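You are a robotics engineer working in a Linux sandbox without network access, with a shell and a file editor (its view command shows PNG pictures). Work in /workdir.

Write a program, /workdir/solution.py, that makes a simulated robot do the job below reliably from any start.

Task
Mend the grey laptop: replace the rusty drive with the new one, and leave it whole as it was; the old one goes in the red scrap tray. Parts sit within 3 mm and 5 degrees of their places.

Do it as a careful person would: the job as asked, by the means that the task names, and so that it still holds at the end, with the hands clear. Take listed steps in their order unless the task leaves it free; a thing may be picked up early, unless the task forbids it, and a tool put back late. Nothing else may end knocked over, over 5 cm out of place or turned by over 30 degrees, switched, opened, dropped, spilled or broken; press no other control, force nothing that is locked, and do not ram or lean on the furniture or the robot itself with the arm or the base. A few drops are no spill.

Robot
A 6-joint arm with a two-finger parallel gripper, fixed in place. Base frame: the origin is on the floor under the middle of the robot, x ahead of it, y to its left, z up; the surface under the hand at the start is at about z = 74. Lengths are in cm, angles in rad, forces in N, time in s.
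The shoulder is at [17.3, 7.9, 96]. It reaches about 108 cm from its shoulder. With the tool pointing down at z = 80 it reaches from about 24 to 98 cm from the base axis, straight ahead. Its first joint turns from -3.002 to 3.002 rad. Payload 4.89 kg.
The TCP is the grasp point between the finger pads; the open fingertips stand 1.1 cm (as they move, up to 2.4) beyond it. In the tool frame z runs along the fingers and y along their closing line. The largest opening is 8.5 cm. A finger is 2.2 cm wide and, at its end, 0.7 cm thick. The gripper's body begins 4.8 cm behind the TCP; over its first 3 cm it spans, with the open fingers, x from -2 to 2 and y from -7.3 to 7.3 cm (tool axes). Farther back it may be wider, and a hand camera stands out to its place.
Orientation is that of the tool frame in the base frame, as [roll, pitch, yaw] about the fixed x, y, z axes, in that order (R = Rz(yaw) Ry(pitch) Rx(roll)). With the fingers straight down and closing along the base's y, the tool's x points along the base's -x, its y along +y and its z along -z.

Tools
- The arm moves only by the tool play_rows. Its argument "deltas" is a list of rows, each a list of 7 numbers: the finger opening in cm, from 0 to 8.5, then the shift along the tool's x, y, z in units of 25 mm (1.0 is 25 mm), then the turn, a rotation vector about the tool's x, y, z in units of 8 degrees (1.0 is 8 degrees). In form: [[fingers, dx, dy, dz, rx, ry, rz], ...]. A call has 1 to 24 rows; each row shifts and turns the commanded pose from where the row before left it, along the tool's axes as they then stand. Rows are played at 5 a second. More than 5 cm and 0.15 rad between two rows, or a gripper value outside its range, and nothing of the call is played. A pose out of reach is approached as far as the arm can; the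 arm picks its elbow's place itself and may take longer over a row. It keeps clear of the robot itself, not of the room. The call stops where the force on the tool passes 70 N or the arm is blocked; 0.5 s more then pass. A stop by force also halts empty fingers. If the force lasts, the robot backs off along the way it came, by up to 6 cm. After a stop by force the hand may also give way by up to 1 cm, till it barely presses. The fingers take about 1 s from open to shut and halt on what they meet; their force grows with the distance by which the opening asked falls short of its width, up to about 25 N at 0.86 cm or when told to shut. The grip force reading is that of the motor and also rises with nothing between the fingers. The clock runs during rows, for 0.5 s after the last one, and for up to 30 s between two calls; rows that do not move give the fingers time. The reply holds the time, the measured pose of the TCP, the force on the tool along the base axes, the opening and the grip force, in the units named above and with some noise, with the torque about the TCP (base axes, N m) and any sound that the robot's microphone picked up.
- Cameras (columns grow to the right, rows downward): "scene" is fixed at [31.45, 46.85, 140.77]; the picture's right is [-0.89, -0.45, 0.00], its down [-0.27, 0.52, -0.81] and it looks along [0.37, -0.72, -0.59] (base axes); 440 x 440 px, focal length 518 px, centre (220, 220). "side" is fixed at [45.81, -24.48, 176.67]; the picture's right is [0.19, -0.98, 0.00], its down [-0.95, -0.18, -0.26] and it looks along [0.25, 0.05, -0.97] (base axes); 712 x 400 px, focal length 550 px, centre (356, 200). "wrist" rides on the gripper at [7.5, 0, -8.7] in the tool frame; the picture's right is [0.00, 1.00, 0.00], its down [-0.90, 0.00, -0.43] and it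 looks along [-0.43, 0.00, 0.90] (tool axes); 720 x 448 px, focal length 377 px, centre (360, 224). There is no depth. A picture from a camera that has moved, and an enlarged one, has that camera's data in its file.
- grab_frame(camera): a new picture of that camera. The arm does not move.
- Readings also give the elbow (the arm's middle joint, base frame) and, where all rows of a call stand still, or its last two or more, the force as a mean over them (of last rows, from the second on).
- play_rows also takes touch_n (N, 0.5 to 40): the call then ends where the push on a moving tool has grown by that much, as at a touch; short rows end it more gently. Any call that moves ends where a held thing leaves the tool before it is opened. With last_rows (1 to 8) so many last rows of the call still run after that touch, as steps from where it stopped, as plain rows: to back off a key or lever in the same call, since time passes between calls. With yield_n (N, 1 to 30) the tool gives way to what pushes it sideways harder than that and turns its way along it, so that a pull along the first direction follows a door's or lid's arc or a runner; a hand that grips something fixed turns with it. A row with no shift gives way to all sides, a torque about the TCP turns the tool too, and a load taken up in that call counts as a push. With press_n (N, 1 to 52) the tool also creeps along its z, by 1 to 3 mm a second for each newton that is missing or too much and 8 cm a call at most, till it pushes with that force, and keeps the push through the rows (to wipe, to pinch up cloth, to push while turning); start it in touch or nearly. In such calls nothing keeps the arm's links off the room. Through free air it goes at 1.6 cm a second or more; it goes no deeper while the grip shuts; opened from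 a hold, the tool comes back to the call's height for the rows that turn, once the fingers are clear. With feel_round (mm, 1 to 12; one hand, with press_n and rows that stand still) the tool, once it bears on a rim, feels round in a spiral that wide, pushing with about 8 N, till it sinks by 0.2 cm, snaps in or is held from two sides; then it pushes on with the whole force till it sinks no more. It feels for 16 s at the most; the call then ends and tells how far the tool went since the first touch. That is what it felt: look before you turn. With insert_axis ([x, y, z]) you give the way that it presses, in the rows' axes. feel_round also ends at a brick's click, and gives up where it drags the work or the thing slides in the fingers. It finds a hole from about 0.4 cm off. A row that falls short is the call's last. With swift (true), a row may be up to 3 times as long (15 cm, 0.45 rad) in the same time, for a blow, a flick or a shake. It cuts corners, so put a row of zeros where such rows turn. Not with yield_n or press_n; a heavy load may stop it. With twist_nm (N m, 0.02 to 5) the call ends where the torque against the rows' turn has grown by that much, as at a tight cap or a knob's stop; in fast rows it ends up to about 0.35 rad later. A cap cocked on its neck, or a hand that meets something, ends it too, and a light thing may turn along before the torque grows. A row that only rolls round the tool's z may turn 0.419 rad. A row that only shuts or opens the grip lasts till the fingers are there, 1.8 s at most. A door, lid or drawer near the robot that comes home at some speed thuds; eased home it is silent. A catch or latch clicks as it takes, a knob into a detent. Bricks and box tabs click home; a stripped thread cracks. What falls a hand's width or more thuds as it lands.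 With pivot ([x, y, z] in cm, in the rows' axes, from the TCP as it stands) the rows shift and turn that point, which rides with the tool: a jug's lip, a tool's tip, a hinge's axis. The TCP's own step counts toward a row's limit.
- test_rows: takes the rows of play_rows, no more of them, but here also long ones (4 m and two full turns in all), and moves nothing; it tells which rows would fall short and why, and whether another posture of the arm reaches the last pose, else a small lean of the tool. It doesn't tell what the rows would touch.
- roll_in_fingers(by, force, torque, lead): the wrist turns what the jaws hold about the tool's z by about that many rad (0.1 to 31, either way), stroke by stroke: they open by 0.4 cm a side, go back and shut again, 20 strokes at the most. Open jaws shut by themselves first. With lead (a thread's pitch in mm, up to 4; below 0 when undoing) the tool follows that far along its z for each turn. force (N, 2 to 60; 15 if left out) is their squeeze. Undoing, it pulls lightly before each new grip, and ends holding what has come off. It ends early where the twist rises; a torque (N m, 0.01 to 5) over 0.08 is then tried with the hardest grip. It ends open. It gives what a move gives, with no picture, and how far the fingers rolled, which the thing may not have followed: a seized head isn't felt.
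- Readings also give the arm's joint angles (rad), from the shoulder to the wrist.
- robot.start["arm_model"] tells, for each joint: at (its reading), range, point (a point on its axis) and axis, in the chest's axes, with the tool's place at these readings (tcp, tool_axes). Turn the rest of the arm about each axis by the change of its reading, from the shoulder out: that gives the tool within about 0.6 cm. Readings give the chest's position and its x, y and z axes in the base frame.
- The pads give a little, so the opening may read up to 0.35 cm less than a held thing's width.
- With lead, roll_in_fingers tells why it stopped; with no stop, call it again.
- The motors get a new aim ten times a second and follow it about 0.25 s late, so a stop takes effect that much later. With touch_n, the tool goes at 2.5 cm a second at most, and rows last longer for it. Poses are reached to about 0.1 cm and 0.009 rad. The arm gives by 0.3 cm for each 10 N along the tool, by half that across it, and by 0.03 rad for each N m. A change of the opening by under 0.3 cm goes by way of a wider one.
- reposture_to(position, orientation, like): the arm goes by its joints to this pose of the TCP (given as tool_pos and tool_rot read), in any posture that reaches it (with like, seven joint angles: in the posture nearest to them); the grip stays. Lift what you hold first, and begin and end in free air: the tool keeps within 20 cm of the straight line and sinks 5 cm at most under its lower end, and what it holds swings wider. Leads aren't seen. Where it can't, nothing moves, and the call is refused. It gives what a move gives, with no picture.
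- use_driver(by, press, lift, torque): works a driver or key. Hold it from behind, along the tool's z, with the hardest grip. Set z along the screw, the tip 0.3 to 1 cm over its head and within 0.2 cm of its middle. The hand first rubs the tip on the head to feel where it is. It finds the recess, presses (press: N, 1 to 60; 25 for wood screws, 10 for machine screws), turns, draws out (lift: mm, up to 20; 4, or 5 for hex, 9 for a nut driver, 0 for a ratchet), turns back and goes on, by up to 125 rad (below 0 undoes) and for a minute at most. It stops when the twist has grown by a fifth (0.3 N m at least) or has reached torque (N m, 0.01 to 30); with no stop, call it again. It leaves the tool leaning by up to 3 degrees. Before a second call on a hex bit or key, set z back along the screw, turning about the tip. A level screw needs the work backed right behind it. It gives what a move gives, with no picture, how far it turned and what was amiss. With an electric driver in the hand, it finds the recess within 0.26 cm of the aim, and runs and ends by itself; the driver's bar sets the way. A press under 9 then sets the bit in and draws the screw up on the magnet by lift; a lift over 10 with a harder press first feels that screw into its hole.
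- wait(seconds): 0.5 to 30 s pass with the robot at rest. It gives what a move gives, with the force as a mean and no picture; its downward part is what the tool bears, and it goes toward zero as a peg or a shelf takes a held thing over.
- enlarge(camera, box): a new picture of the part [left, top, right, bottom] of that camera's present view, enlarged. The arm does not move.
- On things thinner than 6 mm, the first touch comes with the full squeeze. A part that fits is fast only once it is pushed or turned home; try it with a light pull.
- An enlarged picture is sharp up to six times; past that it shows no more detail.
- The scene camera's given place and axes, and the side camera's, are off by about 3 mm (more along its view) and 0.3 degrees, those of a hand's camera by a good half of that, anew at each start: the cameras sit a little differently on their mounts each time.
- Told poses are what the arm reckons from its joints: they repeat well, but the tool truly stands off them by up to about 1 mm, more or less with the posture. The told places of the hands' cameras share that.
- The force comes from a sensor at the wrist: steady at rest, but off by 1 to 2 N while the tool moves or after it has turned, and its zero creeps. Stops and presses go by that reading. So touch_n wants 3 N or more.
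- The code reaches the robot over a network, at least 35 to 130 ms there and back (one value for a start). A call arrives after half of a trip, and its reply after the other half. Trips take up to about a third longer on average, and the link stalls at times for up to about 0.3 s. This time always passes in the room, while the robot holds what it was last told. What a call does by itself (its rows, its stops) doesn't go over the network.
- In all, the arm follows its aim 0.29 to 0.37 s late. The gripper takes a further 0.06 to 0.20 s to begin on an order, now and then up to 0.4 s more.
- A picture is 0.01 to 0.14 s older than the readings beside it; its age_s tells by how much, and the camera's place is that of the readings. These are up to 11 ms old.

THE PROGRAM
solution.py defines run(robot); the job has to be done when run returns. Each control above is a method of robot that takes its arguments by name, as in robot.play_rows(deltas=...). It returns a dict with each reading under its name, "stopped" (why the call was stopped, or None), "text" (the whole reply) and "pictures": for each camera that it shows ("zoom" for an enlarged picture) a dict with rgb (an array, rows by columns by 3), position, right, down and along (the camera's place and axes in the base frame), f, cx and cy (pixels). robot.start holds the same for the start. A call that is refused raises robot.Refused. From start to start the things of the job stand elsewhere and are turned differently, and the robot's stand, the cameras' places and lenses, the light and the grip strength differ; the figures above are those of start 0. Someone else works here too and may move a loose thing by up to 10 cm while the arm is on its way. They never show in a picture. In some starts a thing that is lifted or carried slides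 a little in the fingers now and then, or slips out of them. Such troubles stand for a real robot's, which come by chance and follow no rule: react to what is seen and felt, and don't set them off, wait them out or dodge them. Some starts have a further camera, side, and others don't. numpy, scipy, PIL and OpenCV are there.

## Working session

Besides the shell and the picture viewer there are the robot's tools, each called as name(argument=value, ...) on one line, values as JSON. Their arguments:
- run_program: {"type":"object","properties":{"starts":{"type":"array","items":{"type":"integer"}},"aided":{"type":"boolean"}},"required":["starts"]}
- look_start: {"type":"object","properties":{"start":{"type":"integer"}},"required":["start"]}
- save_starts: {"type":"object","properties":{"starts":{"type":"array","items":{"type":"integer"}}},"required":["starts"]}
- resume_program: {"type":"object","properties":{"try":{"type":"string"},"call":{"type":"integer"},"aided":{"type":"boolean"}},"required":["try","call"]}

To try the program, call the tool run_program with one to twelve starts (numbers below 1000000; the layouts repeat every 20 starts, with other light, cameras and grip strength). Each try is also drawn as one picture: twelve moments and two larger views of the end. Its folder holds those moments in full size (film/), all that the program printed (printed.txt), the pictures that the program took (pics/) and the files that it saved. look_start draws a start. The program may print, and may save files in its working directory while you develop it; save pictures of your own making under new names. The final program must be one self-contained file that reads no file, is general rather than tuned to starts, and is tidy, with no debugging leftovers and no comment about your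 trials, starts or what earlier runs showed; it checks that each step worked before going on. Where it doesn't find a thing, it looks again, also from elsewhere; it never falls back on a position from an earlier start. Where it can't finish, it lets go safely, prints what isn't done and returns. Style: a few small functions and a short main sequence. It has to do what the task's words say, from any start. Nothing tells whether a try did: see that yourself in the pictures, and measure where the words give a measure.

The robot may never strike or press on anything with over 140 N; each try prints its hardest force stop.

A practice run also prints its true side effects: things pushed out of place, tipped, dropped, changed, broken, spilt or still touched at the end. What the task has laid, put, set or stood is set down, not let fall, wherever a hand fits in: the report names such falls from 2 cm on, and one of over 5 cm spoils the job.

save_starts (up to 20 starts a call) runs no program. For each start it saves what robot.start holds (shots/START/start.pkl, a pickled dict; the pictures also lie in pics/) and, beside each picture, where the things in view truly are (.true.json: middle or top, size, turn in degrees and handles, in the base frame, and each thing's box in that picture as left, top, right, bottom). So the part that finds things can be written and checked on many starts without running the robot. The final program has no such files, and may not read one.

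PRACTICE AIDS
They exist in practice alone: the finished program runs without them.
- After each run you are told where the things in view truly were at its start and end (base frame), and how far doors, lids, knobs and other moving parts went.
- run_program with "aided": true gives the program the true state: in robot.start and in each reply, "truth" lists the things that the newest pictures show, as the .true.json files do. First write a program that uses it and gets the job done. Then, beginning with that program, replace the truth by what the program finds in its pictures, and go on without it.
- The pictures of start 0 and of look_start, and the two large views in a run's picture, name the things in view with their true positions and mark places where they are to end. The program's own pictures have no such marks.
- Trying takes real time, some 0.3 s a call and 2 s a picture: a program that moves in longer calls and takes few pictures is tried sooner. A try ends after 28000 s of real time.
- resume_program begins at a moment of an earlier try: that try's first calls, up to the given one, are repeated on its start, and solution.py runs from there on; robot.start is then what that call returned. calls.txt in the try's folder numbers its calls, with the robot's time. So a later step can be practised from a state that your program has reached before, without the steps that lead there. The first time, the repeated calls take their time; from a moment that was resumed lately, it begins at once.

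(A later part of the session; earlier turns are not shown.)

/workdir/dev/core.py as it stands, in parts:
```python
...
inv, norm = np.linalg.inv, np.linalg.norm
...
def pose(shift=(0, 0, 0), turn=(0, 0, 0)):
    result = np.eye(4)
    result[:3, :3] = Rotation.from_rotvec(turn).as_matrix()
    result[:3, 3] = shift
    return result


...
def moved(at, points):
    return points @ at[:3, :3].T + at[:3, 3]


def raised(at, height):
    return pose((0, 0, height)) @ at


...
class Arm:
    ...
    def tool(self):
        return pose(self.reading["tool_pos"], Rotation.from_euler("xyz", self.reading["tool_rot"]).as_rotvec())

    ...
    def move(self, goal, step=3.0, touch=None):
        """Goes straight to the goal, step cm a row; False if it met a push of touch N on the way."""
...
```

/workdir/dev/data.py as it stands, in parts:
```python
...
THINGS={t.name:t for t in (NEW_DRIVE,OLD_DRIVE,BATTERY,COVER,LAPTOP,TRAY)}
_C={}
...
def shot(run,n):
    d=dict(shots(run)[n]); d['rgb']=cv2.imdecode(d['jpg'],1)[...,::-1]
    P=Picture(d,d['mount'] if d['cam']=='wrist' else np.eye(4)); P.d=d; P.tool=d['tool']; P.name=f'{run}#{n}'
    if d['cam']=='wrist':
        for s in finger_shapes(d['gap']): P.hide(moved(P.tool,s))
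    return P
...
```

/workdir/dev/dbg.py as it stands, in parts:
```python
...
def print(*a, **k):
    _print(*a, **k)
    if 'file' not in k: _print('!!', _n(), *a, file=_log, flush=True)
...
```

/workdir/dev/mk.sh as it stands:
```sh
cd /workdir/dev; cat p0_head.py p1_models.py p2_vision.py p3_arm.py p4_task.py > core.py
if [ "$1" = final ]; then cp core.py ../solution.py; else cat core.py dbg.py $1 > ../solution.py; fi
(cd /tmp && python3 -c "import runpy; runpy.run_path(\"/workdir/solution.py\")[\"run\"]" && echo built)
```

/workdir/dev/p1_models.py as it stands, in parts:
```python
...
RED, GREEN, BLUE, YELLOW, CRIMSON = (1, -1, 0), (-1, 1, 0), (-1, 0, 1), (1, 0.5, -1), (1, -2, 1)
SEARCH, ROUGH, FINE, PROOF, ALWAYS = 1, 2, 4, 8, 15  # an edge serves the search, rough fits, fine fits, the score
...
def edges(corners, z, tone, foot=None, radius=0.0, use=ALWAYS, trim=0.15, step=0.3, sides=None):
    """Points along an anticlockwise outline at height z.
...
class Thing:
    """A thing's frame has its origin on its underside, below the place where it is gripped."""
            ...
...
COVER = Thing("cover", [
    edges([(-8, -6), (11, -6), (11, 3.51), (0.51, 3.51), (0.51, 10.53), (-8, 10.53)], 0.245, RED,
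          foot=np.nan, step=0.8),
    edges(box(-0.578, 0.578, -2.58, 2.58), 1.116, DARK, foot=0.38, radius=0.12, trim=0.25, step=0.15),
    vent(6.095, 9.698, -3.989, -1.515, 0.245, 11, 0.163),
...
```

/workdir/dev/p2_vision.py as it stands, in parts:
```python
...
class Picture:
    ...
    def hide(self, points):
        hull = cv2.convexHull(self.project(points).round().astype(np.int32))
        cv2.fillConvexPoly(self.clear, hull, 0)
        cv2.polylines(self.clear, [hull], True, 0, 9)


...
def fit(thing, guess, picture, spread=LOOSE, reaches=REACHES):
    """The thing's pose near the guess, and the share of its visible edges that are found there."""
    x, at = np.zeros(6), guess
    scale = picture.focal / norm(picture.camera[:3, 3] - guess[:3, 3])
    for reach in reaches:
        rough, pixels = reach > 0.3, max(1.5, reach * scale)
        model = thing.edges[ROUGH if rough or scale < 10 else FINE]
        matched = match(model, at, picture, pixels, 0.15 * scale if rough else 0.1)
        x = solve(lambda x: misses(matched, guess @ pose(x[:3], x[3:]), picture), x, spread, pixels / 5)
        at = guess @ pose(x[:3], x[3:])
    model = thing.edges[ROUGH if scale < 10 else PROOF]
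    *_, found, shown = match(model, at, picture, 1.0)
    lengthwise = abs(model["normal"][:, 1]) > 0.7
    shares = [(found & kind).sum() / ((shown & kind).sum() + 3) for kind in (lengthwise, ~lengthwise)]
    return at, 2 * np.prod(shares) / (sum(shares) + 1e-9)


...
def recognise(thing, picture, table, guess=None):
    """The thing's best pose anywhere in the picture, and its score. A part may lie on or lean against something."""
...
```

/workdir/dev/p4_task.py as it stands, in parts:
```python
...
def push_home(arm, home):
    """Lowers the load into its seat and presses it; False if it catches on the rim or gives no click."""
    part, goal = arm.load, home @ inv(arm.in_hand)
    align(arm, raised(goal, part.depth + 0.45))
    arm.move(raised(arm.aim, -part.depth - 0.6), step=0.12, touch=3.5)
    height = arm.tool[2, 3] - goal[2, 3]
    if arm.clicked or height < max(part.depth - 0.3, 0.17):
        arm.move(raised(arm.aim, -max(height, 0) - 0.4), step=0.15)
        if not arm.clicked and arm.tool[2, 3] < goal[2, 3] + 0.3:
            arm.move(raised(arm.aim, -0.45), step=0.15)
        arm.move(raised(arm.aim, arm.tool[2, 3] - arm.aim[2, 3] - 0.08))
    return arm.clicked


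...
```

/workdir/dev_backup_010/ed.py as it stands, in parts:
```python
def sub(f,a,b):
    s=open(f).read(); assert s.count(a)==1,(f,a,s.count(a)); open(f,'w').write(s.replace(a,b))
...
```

```bash
cd /workdir/dev; python3 - <<'EOF'
from ed import *
sub('p4_task.py','''        if not arm.clicked and arm.tool[2, 3] < goal[2, 3] + 0.3:
            arm.move(raised(arm.aim, -0.45), step=0.15)
''','''        for further in (0.45, 0.25, 0.25):
            if not arm.clicked and arm.tool[2, 3] < goal[2, 3] + 0.3:
                arm.move(raised(arm.aim, -further), step=0.15)
''')
f='p1_models.py'
sub(f,'''COVER = Thing("cover", [
    edges([(-8, -6), (11, -6), (11, 3.51), (0.51, 3.51), (0.51, 10.53), (-8, 10.53)], 0.245, RED,
          foot=np.nan, step=0.8),
''','''PLATE = [(-8, -6), (11, -6), (11, 3.51), (0.51, 3.51), (0.51, 10.53), (-8, 10.53)]
COVER = Thing("cover", [
    edges(PLATE, 0.245, RED, foot=np.nan, use=ALWAYS - PROOF, step=0.8),
    edges(PLATE, 0.245, np.add(LIGHT, RED), foot=np.nan, use=PROOF, step=0.8),
''')
sub('p2_vision.py','''    shares = [(found & kind).sum() / ((shown & kind).sum() + 3) for kind in (lengthwise, ~lengthwise)]
''','''    shares = [found[kind].sum() / (0.92 * shown[kind].sum() + 0.08 * kind.sum()) for kind in (lengthwise, ~lengthwise)]
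''')
EOF
bash mk.sh; cat > t15.py <<'EOF'
import os; os.environ['OMP_NUM_THREADS']=os.environ['OPENBLAS_NUM_THREADS']='1'
from data import *
import data,glob,collections,multiprocessing as mp
cv2.setNumThreads(1)
def one(r):
    out=[]
    for l in open(f'/workdir/runs/{r}/log.txt'):
        m=re.search(r'#(\d+) t\d+ see (\D+) (\d\.\d\d) \[\s*(\S+)\s+(\S+)\s+([\d.]+)\s*\] h(\S+) t(\S+)',l)
        if not m or float(m[3])<0.55: continue
        P=shot(r,int(m[1])); th=THINGS[m[2]]
        if P.d['load'] and P.d['cam']=='wrist':
            for b in THINGS[P.d['load']].blocks: P.hide(moved(P.tool@P.d['in_hand'],b))
        g=pose([float(m[i]) for i in (4,5,6)],(0,0,np.radians(float(m[7]))))
        at,sc=recognise(th,P,P.d['table'],g)
        out.append((m[2],P.d['cam'][0],P.d['load'],r,m[1],float(m[3]),sc,9 if at is None else norm(at[:3,3]-g[:3,3])))
    data._C.clear(); return out
if __name__=='__main__':
    with mp.Pool() as p: R=sum(p.map(one,[d.split('/')[-1] for d in sorted(glob.glob('/workdir/runs/020_*'))[:8]]+['021_start5','021_start7','021_start3'],chunksize=1),[])
    G=collections.defaultdict(list)
    for r in R: G[r[:3]].append(r)
    for k,v in G.items(): print(k,len(v),'old',np.percentile([r[5] for r in v],[0,50]).round(2),'new',np.percentile([r[6] for r in v],[0,50]).round(2),[(r[3],r[4],round(float(r[6]),2),round(float(r[7]),1)) for r in v if r[7]>0.5 and r[1]=='w'])
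EOF
time python3 t15.py
```

```text
built
('laptop', 's', None) 11 old [0.8  0.93] new [0.8  0.93] []
('new drive', 's', None) 11 old [0.84 0.95] new [0.83 0.98] []
('scrap tray', 's', None) 10 old [0.86 0.95] new [0.9 1. ] []
('laptop', 'w', None) 64 old [0.97 0.98] new [0.96 0.96] []
('battery', 'w', None) 54 old [0.86 0.95] new [0.86 0.99] []
('cover', 'w', None) 44 old [0.63 0.73] new [0.75 0.93] [('021_start5', '122', 0.89, 18.9), ('021_start5', '241', 0.91, 19.2), ('021_start5', '247', 0.91, 19.0)]
('scrap tray', 'w', None) 35 old [0.87 0.94] new [0.9  0.96] []
('rusty drive', 'w', None) 31 old [0.84 0.91] new [0.85 0.92] []
('scrap tray', 'w', 'rusty drive') 15 old [0.56 0.92] new [0.49 0.95] [('021_start7', '160', 0.96, 2.8)]
('new drive', 'w', None) 32 old [0.9  0.95] new [0.9  0.96] []
('laptop', 'w', 'new drive') 11 old [0.92 0.93] new [0.63 0.67] []
('laptop', 'w', 'cover') 12 old [0.95 0.96] new [0.8  0.83] []
('laptop', 'w', 'battery') 14 old [0.88 0.92] new [0.59 0.67] []
real	1m39.212s
user	2m51.673s
sys	0m3.628s
```

```bash
cd /workdir/dev; ls; wc -l p*.py; cat mk.sh; cat p0_head.py p1_models.py
```

```text
Q.json
a.py
b.py
b0.pkl
b1.pkl
b2.pkl
b3.pkl
b4.pkl
b5.pkl
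b6.pkl
b7.pkl
ba.pkl
ba.py
bench.py
c.py
cases.pkl
cases_all.pkl
cases_hard.pkl
cases_wide.pkl
core.py
data.py
dbg.py
e1.py
e11.py
e12.py
e13.py
e14.py
e15.py
e16.py
e17.py
e2.py
e3.py
e4.py
e5.py
e6.py
ed.py
held.pkl
inj.py
inj2.py
inj3.py
lg.sh
lib.py
m_scene_0.png
m_scene_12.png
m_side_0.png
m_side_12.png
m_wrist_0.png
m_wrist_12.png
mk.sh
models0.py
mont.py
neg.py
old
oldcore.py
p0_head.py
p1_models.py
p2_vision.py
p3_arm.py
p4_task.py
res.py
st.py
t1.py
t10.py
t11.py
t12.py
t13.py
t14.py
t15.py
t2.py
t3.py
t4.py
t5.py
t6.py
t7.py
t8.py
t9.py
v.png
vis.py
w0.pkl
w1.pkl
   56 p0_head.py
  125 p1_models.py
  204 p2_vision.py
  129 p3_arm.py
  326 p4_task.py
  840 total
cd /workdir/dev; cat p0_head.py p1_models.py p2_vision.py p3_arm.py p4_task.py > core.py
if [ "$1" = final ]; then cp core.py ../solution.py; else cat core.py dbg.py $1 > ../solution.py; fi
(cd /tmp && python3 -c "import runpy; runpy.run_path(\"/workdir/solution.py\")[\"run\"]" && echo built)
"""Mend the grey laptop: battery, cover and rusty drive out; new drive, cover and battery in.

Things are found by fitting models of their edges to the pictures.
Poses are 4 x 4 matrices in the base frame; lengths are in cm and angles in rad.
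"""
import re
from contextlib import suppress
from dataclasses import dataclass
from itertools import chain, islice, product

import cv2
import numpy as np
from scipy import fft, ndimage
from scipy.spatial.transform import Rotation

inv, norm = np.linalg.inv, np.linalg.norm


# ---------------------------------------------------------------- poses

def pose(shift=(0, 0, 0), turn=(0, 0, 0)):
    result = np.eye(4)
    result[:3, :3] = Rotation.from_rotvec(turn).as_matrix()
    result[:3, 3] = shift
    return result


def vector(at):
    """The shift and the rotation vector of a pose, as six numbers."""
    return np.r_[at[:3, 3], Rotation.from_matrix(at[:3, :3]).as_rotvec()]


def moved(at, points):
    return points @ at[:3, :3].T + at[:3, 3]


def raised(at, height):
    return pose((0, 0, height)) @ at


def heading(at):
    return np.arctan2(at[1, 0], at[0, 0])


def tilt(at):
    return np.arccos(min(1, at[2, 2]))


def levelled(at, height=None):
    return pose((*at[:2, 3], at[2, 3] if height is None else height), (0, 0, heading(at)))


def wrapped(angle):
    return (angle + np.pi) % (2 * np.pi) - np.pi


# ---------------------------------------------------------------- models of the things

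# How the inside of an edge differs from its outside, as weights on log(red, green, blue).
DARK, LIGHT, WHITE = (-0.3, -0.4, -0.3), (0.3, 0.4, 0.3), (0.08, 0.1, 0.08)
RED, GREEN, BLUE, YELLOW, CRIMSON = (1, -1, 0), (-1, 1, 0), (-1, 0, 1), (1, 0.5, -1), (1, -2, 1)
SEARCH, ROUGH, FINE, PROOF, ALWAYS = 1, 2, 4, 8, 15  # an edge serves the search, rough fits, fine fits, the score
EDGE = [("point", float, 3), ("normal", float, 3), ("tone", float, 3),
        ("foot", float), ("radius", float), ("use", int)]


def box(x0, x1, y0, y1):
    return np.array([(x0, y0), (x1, y0), (x1, y1), (x0, y1)], float)


def edges(corners, z, tone, foot=None, radius=0.0, use=ALWAYS, trim=0.15, step=0.3, sides=None):
    """Points along an anticlockwise outline at height z.

    Where a wall faces the camera its edge shows at the height foot (nan: nowhere);
    radius is that of a rounded edge, and trim keeps the points away from the corners.
    """
    corners, rows = np.array(corners, float), []
    for i in sides or range(len(corners)):
        start, run = corners[i], corners[(i + 1) % len(corners)] - corners[i]
        length = norm(run) - 2 * trim
        out = np.array([run[1], -run[0], 0]) / norm(run)
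        count = max(1, round(length / step))
        for along in trim + (np.arange(count) + 0.5) * length / count:
            point = np.r_[start + run * along / norm(run), z - radius] - radius * out
            rows.append((point, out, tone, z if foot is None else foot, radius, use))
    return np.array(rows, EDGE)


def hole(x, y, z):
    angles = np.arange(8) * np.pi / 4
    return edges(np.c_[x + 0.26 * np.cos(angles), y + 0.26 * np.sin(angles)], z, DARK, trim=0)


def vent(x0, x1, y0, y1, z, count, width):
    """A row of slots, which looks like one dark patch from afar."""
    slots = [edges(box(x - width / 2, x + width / 2, y0, y1), z, DARK, use=FINE | PROOF, trim=0, step=1.3)
             for x in np.linspace(x0, x1, count)]
    whole = edges(box(x0 - width, x1 + width, y0, y1), z, DARK, use=SEARCH | ROUGH, step=0.4)
    return np.concatenate(slots + [whole])


def patch(x0, x1, y0, y1, z):
    return edges(box(x0, x1, y0, y1), z, DARK, trim=0)["point"]


def hand_at(height, turn):
    """The tool pointing down over a thing's origin."""
    return pose((0, 0, height), (0, 0, turn)) @ pose(turn=(np.pi, 0, 0))


@dataclass(eq=False)
class Thing:
    """A thing's frame has its origin on its underside, below the place where it is gripped."""
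    name: str
    marks: list
    boxes: list  # its footprint
    top: float
    grip: np.ndarray  # the tool's pose when it holds the thing
    width: float = 0.0  # between the fingers
    seat: tuple = None  # its place in the laptop's frame
    depth: float = 0.0  # from the rim of its seat down to the seat
    aside: float = 0.0  # how far beside its seat it is held for the camera to see the laptop past it
    paints: tuple = ()  # (tone, least amount of it, patch), or with a second patch that it is measured against
    sure: float = 0.5  # the score from which a fit is believed

    def __post_init__(self):
        model = np.concatenate(self.marks)
        self.edges = {use: model[model["use"] & use > 0] for use in (SEARCH, ROUGH, FINE, PROOF)}
        self.blocks = [np.array([(x, y, z) for x, y in corners for z in (0, self.top)]) for corners in self.boxes]
        self.corners = np.concatenate(self.blocks)[::2]


def drive(name, label_tone):
    body = box(-4.94, 4.94, -3.63, 3.63)
    return Thing(name, [
        edges(body, 0.8, (0.5, 0, 0.5), foot=np.nan, trim=0.4, step=0.5),
        edges(box(-0.476, 0.476, -1.877, 1.877), 1.725, DARK, foot=0.88, radius=0.03, step=0.2),
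        edges(box(-5, -4.31, -1.984, 1.984), 0.76, BLUE, step=0.15, sides=(0, 1, 2)),
        edges(box(1.225, 4.58, 0.891, 2.671), 0.75, label_tone, step=0.2),
    ], [body], 0.8, hand_at(3.37, -np.pi / 2), width=1.0, seat=(8.8, -5.25, 1.2), depth=0.75,
        paints=((label_tone, 0.08, patch(1.5, 4.3, 1.15, 2.4, 0.75)), (BLUE, 0.2, patch(-4.7, -4.6, -1.7, 1.7, 0.75))))


NEW_DRIVE, OLD_DRIVE = drive("new drive", GREEN), drive("rusty drive", RED)
CASING, BARCODE = box(-7.41, 7.41, -2.436, 2.436), box(-3.541, 1.629, -0.271, 0.44)
BATTERY = Thing("battery", [
    edges(CASING, 2.123, DARK, foot=np.nan, radius=0.166, use=FINE, trim=0.3),
    edges(CASING, 2.123, DARK, foot=0.2, radius=0.166, use=ALWAYS - FINE, trim=0.3, step=0.45),
    edges(box(-7.6, 7.6, -2.6, 2.6), 2.123, np.add(DARK, RED), use=SEARCH, step=0.15),
    edges(BARCODE, 2.17, LIGHT, use=SEARCH, step=0.15),
    edges(BARCODE, 2.17, WHITE, trim=0.1, step=0.13),
    edges(BARCODE, 2.17, WHITE, use=ALWAYS - FINE, trim=0.1, step=0.04, sides=(1, 3)),
], [CASING], 2.12, hand_at(3.4, 0), width=4.9, seat=(0, 8.52, 2.21), depth=1.1, aside=7.5,
    paints=(*[(tone, -0.2, patch(-6.5, 6.5, -1.8, 1.8, 2.12)) for tone in (RED, GREEN)],
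            (LIGHT, -0.1, patch(-3.5, 1.5, 0.72, 0.88, 2.17), patch(-3.5, 1.5, -0.7, -0.56, 2.17))), sure=0.65)
PLATE = [(-8, -6), (11, -6), (11, 3.51), (0.51, 3.51), (0.51, 10.53), (-8, 10.53)]
COVER = Thing("cover", [
    edges(PLATE, 0.245, RED, foot=np.nan, use=ALWAYS - PROOF, step=0.8),
    edges(PLATE, 0.245, np.add(LIGHT, RED), foot=np.nan, use=PROOF, step=0.8),
    edges(box(-0.578, 0.578, -2.58, 2.58), 1.116, DARK, foot=0.38, radius=0.12, trim=0.25, step=0.15),
    vent(6.095, 9.698, -3.989, -1.515, 0.245, 11, 0.163),
    vent(-6.516, -1.113, 5.518, 7.991, 0.245, 16, 0.163),
], [box(-8, 11, -6, 3.5), box(-8, 0.5, -6, 10.5)], 0.24, hand_at(2.8, -np.pi / 2),
    width=1.2, seat=(4, -4, 3.08), depth=0.24,
    paints=tuple((tone, -0.22, patch(-6, 5, -5, 3, 0.24)) for tone in (RED, GREEN)))
LAPTOP = Thing("laptop", [
    edges([(-16, -11), (16, -11), (16, 11), (7, 11), (-7, 11), (-16, 11)], 3.325, RED,
          foot=np.nan, radius=0.15, trim=1, step=0.6, sides=(0, 1, 2, 4, 5)),
    edges(box(-13.25, -5.764, -0.597, 2.996), 3.344, DARK),
    edges(box(-12.974, -7.982, -0.425, 0.568), 3.344, LIGHT, use=FINE | PROOF),
    edges([(-11.392, -6.743), (-6.356, -6.299), (-6.619, -3.258), (-11.66, -3.695)], 3.349, YELLOW),
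    *[hole(x, y, 3.325) for x, y in ((-15, -10), (-5.5, -10), (-5.5, 5), (6, 1), (-15, 10.2), (15, 10.2))],
    vent(9.105, 14.151, 1.222, 4.994, 3.325, 13, 0.178),
    vent(-14.41, -8.947, 6.219, 9.493, 3.325, 14, 0.178),
], [box(-16, 16, -11, 11)], 3.32, pose((0, -4, 0)) @ hand_at(14, -np.pi / 2))
TRAY = Thing("scrap tray", [
    edges(box(-8.53, 8.53, -6.54, 6.54), 2.22, RED, foot=0.1, radius=0.1, trim=1.2, step=0.4),
], [box(-8.5, 8.5, -6.5, 6.5)], 2.2, pose((0, 3, 0)) @ hand_at(9, -np.pi / 2),
    paints=((CRIMSON, 0.25, patch(-8.3, 8.3, -6.3, 6.3, 2.2)),))
```

```bash
cd /workdir/dev; cat p2_vision.py
```

```text
# ---------------------------------------------------------------- vision

CELL = 0.35
XS, YS = np.arange(15, 120, CELL), np.arange(-95, 65, CELL)  # a grid over all that the arm can reach
# How far a fit may shift and turn from its guess, along the thing's own axes.
LOOSE = np.array([2, 2, 1, 0.1, 0.1, 0.2])
LEVEL = np.array([2, 2, 0.3, 0.001, 0.001, 0.2])
REACHES = (1.0, 0.6, 0.5, 0.15, 0.1, 0.07)  # how far the rounds of a fit seek each edge


class Picture:
    """A picture with its camera's pose, and the parts of it that are known to be hidden."""

    def __init__(self, shot, mount=np.eye(4)):
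        self.rgb = cv2.GaussianBlur(np.asarray(shot["rgb"], np.float32), (0, 0), 0.7) + 12
        self.focal, self.centre = shot["f"], np.array([shot["cx"], shot["cy"]]) - 0.5
        axes = Rotation.from_matrix(np.c_[shot["right"], shot["down"], shot["along"]])
        self.camera = pose(shot["position"], axes.as_rotvec()) @ mount
        self.clear = np.zeros(self.rgb.shape[:2], np.uint8)
        self.clear[4:-4, 4:-4] = 1

    def project(self, points, mount=np.eye(4)):
        seen = moved(inv(self.camera @ mount), points)
        return self.centre + self.focal * seen[..., :2] / np.maximum(seen[..., 2:], 0.5)

    def hide(self, points):
        hull = cv2.convexHull(self.project(points).round().astype(np.int32))
        cv2.fillConvexPoly(self.clear, hull, 0)
        cv2.polylines(self.clear, [hull], True, 0, 9)


def sample(image, pixels):
    return cv2.remap(image, pixels.astype(np.float32), None, cv2.INTER_LINEAR, borderMode=cv2.BORDER_REPLICATE)


def contour(model, at, picture):
    """The model's edges that the picture can show, and their points as seen from its camera."""
    points, normal = model["point"].copy(), model["normal"]
    ray = moved(inv(at), picture.camera[:3, 3]) - points
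    facing = (ray * normal).sum(1)
    across = ray[:, 2:] * normal - facing[:, None] * [0, 0, 1]
    across /= norm(across, axis=1, keepdims=True)
    wall = facing > model["radius"]
    points[wall, 2], across[wall] = model["foot"][wall], normal[wall]
    points += model["radius"][:, None] * across
    shown = np.isfinite(points[:, 2])
    shown &= sample(picture.clear, picture.project(moved(at, np.nan_to_num(points)))[None])[0] > 0
    return shown, points


def match(model, at, picture, reach, blur=0.1):
    """Seeks each edge within reach pixels: its point, its normal and place in the picture, whether found and shown."""
    shown, points = contour(model, at, picture)
    points = np.nan_to_num(points)
    pixels = picture.project(moved(at, points))
    along = picture.project(moved(at, points + 0.01 * np.cross(model["normal"], [0, 0, 1]))) - pixels
    normal = along[:, ::-1] * [1, -1] / (norm(along, axis=1, keepdims=True) + 1e-9)
    steps = np.arange(-round(2 * reach) - 2, round(2 * reach) + 3) / 2
    colour = sample(picture.rgb, pixels[:, None] + steps[:, None] * normal[:, None])
    colour = ndimage.gaussian_filter1d(colour, 2 * blur, axis=1, mode="nearest")
    tone = (np.log(colour) * model["tone"][:, None]).sum(2)
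    slope = tone[:, :-2] - tone[:, 2:]
    strength = slope * colour[:, 1:-1].mean(2)
    before, here, after = strength[:, :-2], strength[:, 1:-1], strength[:, 2:]
    peaks = (here >= before) & (here > after) & (slope[:, 1:-1] > 0.035 / max(1, blur / 1.5))
    best = np.arange(len(points)), (peaks * here / (1 + (steps[2:-2] / reach) ** 2)).argmax(1)
    bend = np.maximum(2 * here[best] - before[best] - after[best], 1e-6)
    offset = steps[2:-2][best[1]] + np.clip(0.25 * (after[best] - before[best]) / bend, -0.5, 0.5)
    return points, normal, pixels + offset[:, None] * normal, shown & peaks[best], shown


def solve(errors, x, spread, scale):
    """Robust least squares on errors(x) in pixels, with x expected within spread of zero."""
    for _ in range(5):
        error = errors(x)
        slopes = np.array([errors(x + step) - error for step in 1e-5 * np.eye(len(x))]) / 1e-5
        weighted = slopes / (scale ** 2 + error ** 2) / 10
        x = x - np.linalg.solve(weighted @ slopes.T + np.diag(spread ** -2.0), weighted @ error + x / spread ** 2)
    return x


def misses(matched, at, picture, mount=np.eye(4)):
    points, normal, pixels, found, _ = matched
    return ((picture.project(moved(at, points[found]), mount) - pixels[found]) * normal[found]).sum(1)


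def fit(thing, guess, picture, spread=LOOSE, reaches=REACHES):
    """The thing's pose near the guess, and the share of its visible edges that are found there."""
    x, at = np.zeros(6), guess
    scale = picture.focal / norm(picture.camera[:3, 3] - guess[:3, 3])
    for reach in reaches:
        rough, pixels = reach > 0.3, max(1.5, reach * scale)
        model = thing.edges[ROUGH if rough or scale < 10 else FINE]
        matched = match(model, at, picture, pixels, 0.15 * scale if rough else 0.1)
        x = solve(lambda x: misses(matched, guess @ pose(x[:3], x[3:]), picture), x, spread, pixels / 5)
        at = guess @ pose(x[:3], x[3:])
    model = thing.edges[ROUGH if scale < 10 else PROOF]
    *_, found, shown = match(model, at, picture, 1.0)
    lengthwise = abs(model["normal"][:, 1]) > 0.7
    shares = [found[kind].sum() / (0.92 * shown[kind].sum() + 0.08 * kind.sum()) for kind in (lengthwise, ~lengthwise)]
    return at, 2 * np.prod(shares) / (sum(shares) + 1e-9)


def table_view(picture, height, xs, ys):
    """The log colours on a level grid, and which of its cells the picture shows."""
    grid = np.stack([*np.meshgrid(xs, ys, indexing="ij"), np.full((len(xs), len(ys)), height)], -1)
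    pixels = picture.project(grid)
    blur = 0.4 * CELL * picture.focal * picture.camera[2, 2] ** 2 / (picture.camera[2, 3] - height)
    return np.log(sample(cv2.GaussianBlur(picture.rgb, (0, 0), blur), pixels)), sample(picture.clear, pixels) > 0


def candidates(thing, picture, level, count=4):
    """The level poses at which the thing's edges agree best with the picture."""
    _, shown = table_view(picture, level + thing.top, XS, YS)
    xs, ys = XS[shown.any(1)], YS[shown.any(0)]
    if min(len(xs), len(ys)) < 10:
        return []
    colour, shown = table_view(picture, level + thing.top, xs, ys)
    shown = ndimage.binary_erosion(shown, iterations=2)
    model = thing.edges[SEARCH]
    tones, kind = np.unique(model["tone"], axis=0, return_inverse=True)
    size = [fft.next_fast_len(n + round(abs(thing.corners).max() / CELL)) for n in shown.shape]
    planes = np.moveaxis(colour @ tones.T, 2, 0)
    slope = sum(unit * ndimage.gaussian_filter(planes, (0, 0.9, 0.9), order)
                for unit, order in ((-1, (0, 1, 0)), (-1j, (0, 0, 1))))
    spectra = fft.fft2((shown * slope / (abs(slope) + 0.08)).astype(np.complex64), size)
    turns, scores = np.radians(np.arange(-180, 0 if thing is TRAY else 180, 3)), []
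    for turn in turns:
        cells = (model["point"] @ [1, 1j, 0] * np.exp(1j * turn) / CELL).round()
        stencil = np.zeros_like(spectra)
        np.add.at(stencil, (kind.ravel(), cells.real.astype(int) % size[0], cells.imag.astype(int) % size[1]),
                  model["normal"] @ [1, 1j, 0] * np.exp(1j * turn))
        scores.append(fft.ifft2((spectra * fft.fft2(stencil).conj()).sum(0)).real[:len(xs), :len(ys)])
    scores, best = np.array(scores), []
    for _ in range(count):
        k, i, j = np.unravel_index(scores.argmax(), scores.shape)
        best.append(pose((xs[i], ys[j], level), (0, 0, turns[k])))
        scores[np.arange(k - 6, k + 7) % len(turns), max(i - 5, 0):i + 6, max(j - 5, 0):j + 6] = 0
    return best


def amount(tone, points, picture):
    """The typical amount of a tone at these points; nan if the picture shows too few of them."""
    pixels = picture.project(points)[None]
    colours = np.log(sample(picture.rgb, pixels))[sample(picture.clear, pixels) > 0]
    return np.median(colours @ tone) if len(colours) > 3 else np.nan


def is_bare(colour):
    """Whether a log colour is that of the green table top."""
    return (colour @ GREEN > 0.22) & (colour[..., 1] > colour[..., 2])


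def coloured_right(thing, at, picture):
    for tone, least, *patches in thing.paints:
        here, *beside = (amount(tone, moved(at, points), picture) for points in patches)
        if not here - sum(beside) > least:
            return False
    return True


def recognise(thing, picture, table, guess=None):
    """The thing's best pose anywhere in the picture, and its score. A part may lie on or lean against something."""
    levels, slants, highest = ((0, 1.6, 3.3), (0, 0.25, 0.55), 8) if thing.seat else ((0,), (0,), 2)
    starts = [] if guess is None else [guess]
    starts += [at for level in levels for at in candidates(thing, picture, table + level)]
    best, best_score = None, 0
    for slant in slants:
        turns = {(slant, 0, 0), (-slant, 0, 0), (0, slant, 0), (0, -slant, 0)}
        for start, turn, spread in product(starts, turns, [LOOSE] if slant else [LEVEL, LOOSE]):
            at, score = fit(thing, start @ pose(turn=turn), picture, spread)
            if score > best_score and -2 < at[2, 3] - table < highest and coloured_right(thing, at, picture):
                best, best_score = at, score
        if best_score > thing.sure + 0.2:
            break
    return best, best_score


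def tip_length(gap):
    """How far the fingertips stand beyond the TCP at an opening."""
    return np.sqrt(5.715 ** 2 - (gap / 2 - 0.55) ** 2) - 3.29


def finger_shapes(gap):
    """Convex shapes in the tool frame that hold the fingers and their links."""
    y, z = gap / 2, tip_length(gap)
    pad = [(1.15, y, z), (1.15, y + 0.75, z), (0.8, y + 1.5, z - 0.5), (1.15, y, z - 3.9), (1.15, y + 1.3, z - 3.9)]
    link = [(1.35, y + 0.2, z - 4.2), (1.35, y + 1.2, z - 4), (2, y + 2.2, z - 5.5), (2, y + 4.6, z - 8), (2, y, z - 8)]
    return [np.array([(front * a, side * b, c) for a, b, c in shape for front in (-1, 1)])
            for shape in (pad, link) for side in (-1, 1)]


def held_pose(part, tool, in_hand, picture):
    """Where a gripped part is; the pads leave it free to slide and turn in their own plane only."""
    axes = abs(part.grip[:3, :3])
    spread = np.r_[axes @ [0.5, 0.2, 0.5], axes @ [0.02, 0.2, 0.006]]
    fits = [(tool @ in_hand, 0.3)] + [fit(part, tool @ in_hand, picture, spread, REACHES[i:]) for i in (0, 3)]
    if max(score for _, score in fits) < 0.65:
        for x, turn in product((-1, 0, 1), (-0.3, -0.12, 0, 0.12, 0.3)):
            slid = pose((x, 0, 2.5), (0, turn, 0)) @ pose((0, 0, -2.3))
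            fits.append(fit(part, tool @ slid @ inv(part.grip), picture, spread))
    return max(fits, key=lambda result: result[1])[0]
```

```bash
cd /workdir/dev; cat p3_arm.py
```

```text
# ---------------------------------------------------------------- the arm

ROW_UNITS = np.r_[[2.5] * 3, [np.radians(8)] * 3]
SHOULDER = np.array([6.0, 0, 96])  # on the first joint's axis
WRIST = pose((0, 0, -24))  # in the tool frame
ROLL_LIMIT = 3.0  # of the last joint


class Trouble(Exception):
    """A step has not worked."""


def outward(at):
    """The level direction and distance of a pose from the first joint."""
    line = (at[:3, 3] - SHOULDER) * [1, 1, 0]
    return line / norm(line), norm(line)


def swing_and_roll(tool):
    """About the angles of the first and the last joint when the tool points down."""
    way, distance = outward(tool @ WRIST)
    swing = np.arctan2(way[1], way[0]) - np.arcsin(min(1, 13.3 / distance))
    return swing, wrapped(swing + np.pi - heading(tool))


def turned(tool, turn):
    """The tool turned about base axes through a point just beyond its fingertips."""
    pivot = pose(moved(tool, np.array([0, 0, 3.0])))
    return pivot @ pose(turn=turn) @ inv(pivot) @ tool


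def overreach(tool):
    """By how much the arm is too short for a pose."""
    wrist = tool @ WRIST
    way, _ = outward(wrist)
    forearm_end = wrist[:3, 3] - 10.7 * np.cross(np.cross(way, [0, 0, 1]), tool[:3, 2])
    return norm(forearm_end - SHOULDER) - 81.3


def reachable(tool):
    """The pose, leaning outward and rolled back as far as the arm needs it."""
    for _ in range(4):
        tool = turned(tool, np.clip(overreach(tool) / 27, 0, 0.25) * np.cross(outward(tool)[0], [0, 0, 1]))
    roll = swing_and_roll(tool)[1]
    return turned(tool, (0, 0, roll - np.clip(roll, -ROLL_LIMIT, ROLL_LIMIT)))


def path(start, goal, step):
    """Poses on the straight line to the goal, turning the way round that the last joint allows."""
    swing, roll = np.subtract(swing_and_roll(goal), swing_and_roll(start))
    spin, shift = swing - roll, goal[:3, 3] - start[:3, 3]
    lean = vector(inv(start) @ pose(turn=(0, 0, -spin)) @ goal)[3:]
    count = int(max(norm(shift) / step, (abs(spin) + norm(lean)) / 0.13)) + 1
    axes = pose(turn=vector(start)[3:])
    return [pose(start[:3, 3] + t * shift, (0, 0, t * spin)) @ axes @ pose(turn=t * lean)
            for t in np.linspace(0, 1, count + 1)]


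class Arm:
    """The robot, what it holds and what it knows about the things on the table."""

    def __init__(self, robot):
        self.robot, self.reading = robot, robot.start
        self.aim, self.opening = self.tool, 8.5
        self.mount = np.eye(4)  # the wrist camera's true pose against its told one
        self.load, self.in_hand, self.clicked = None, None, False
        self.table, self.known = 74.0, {}

    @property
    def tool(self):
        return pose(self.reading["tool_pos"], Rotation.from_euler("xyz", self.reading["tool_rot"]).as_rotvec())

    def play(self, rows, **options):
        try:
            self.reading = self.robot.play_rows(deltas=[[self.opening, *map(float, row)] for row in rows], **options)
        except self.robot.Refused as refusal:
            self.aim = self.tool
            raise Trouble(f"a move was refused ({refusal})") from refusal
        for sound in re.findall("snap|click|pop", str(self.reading.get("heard"))):
            self.clicked = sound != "pop"
        if self.reading["stopped"]:
            self.aim = self.tool
        if self.load and (self.reading["finger_gap"] < self.load.width - 0.4
                          or "left the tool" in str(self.reading["stopped"])):
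            part, self.load = self.load, None
            self.known[part] = levelled(self.tool @ self.in_hand, self.table + 3)
            raise Trouble(f"the {part.name} slipped out of the fingers")

    def move(self, goal, step=3.0, touch=None):
        """Goes straight to the goal, step cm a row; False if it met a push of touch N on the way."""
        poses = path(self.aim, reachable(goal), step)
        rows = [vector(inv(a) @ b) / ROW_UNITS for a, b in zip(poses, poses[1:])] + [np.zeros(6)] * 2
        self.aim = poses[-1]
        for i in range(0, len(rows), 24):
            self.play(rows[i:i + 24], **({"touch_n": touch} if touch else {}))
            if self.reading["stopped"] and not touch:
                raise Trouble(f"the arm {self.reading['stopped']}")
            if self.reading["stopped"]:
                return False
        return True

    def glide(self, goal, step=3.0):
        """A move through free air, after which the tool's place tells where the arm is really aiming."""
        self.move(goal, step)
        error = vector(inv(self.aim) @ self.tool)
        error *= 0.3 if norm(error[:3]) < 0.15 and norm(error[3:]) < 0.015 else 1
        self.aim = self.aim @ pose(error[:3], error[3:])

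    def rise(self, height, step=1.5):
        """Straight up, if the TCP is lower than that over the table."""
        if self.aim[2, 3] < self.table + height - 0.2:
            self.glide(raised(self.aim, self.table + height - self.aim[2, 3]), step)

    def set_fingers(self, opening):
        self.opening = float(opening)
        self.play([np.zeros(6)])

    def look(self):
        """A wrist picture with the fingers and their load masked; it also tells how the load sits now."""
        picture = Picture(self.robot.grab_frame(camera="wrist")["pictures"]["wrist"], self.mount)
        for shape in finger_shapes(self.reading["finger_gap"]):
            picture.hide(moved(self.tool, shape))
        if self.load:
            self.in_hand = inv(self.tool) @ held_pose(self.load, self.tool, self.in_hand, picture)
            for block in self.load.blocks:
                picture.hide(moved(self.tool @ self.in_hand, block))
        return picture
```

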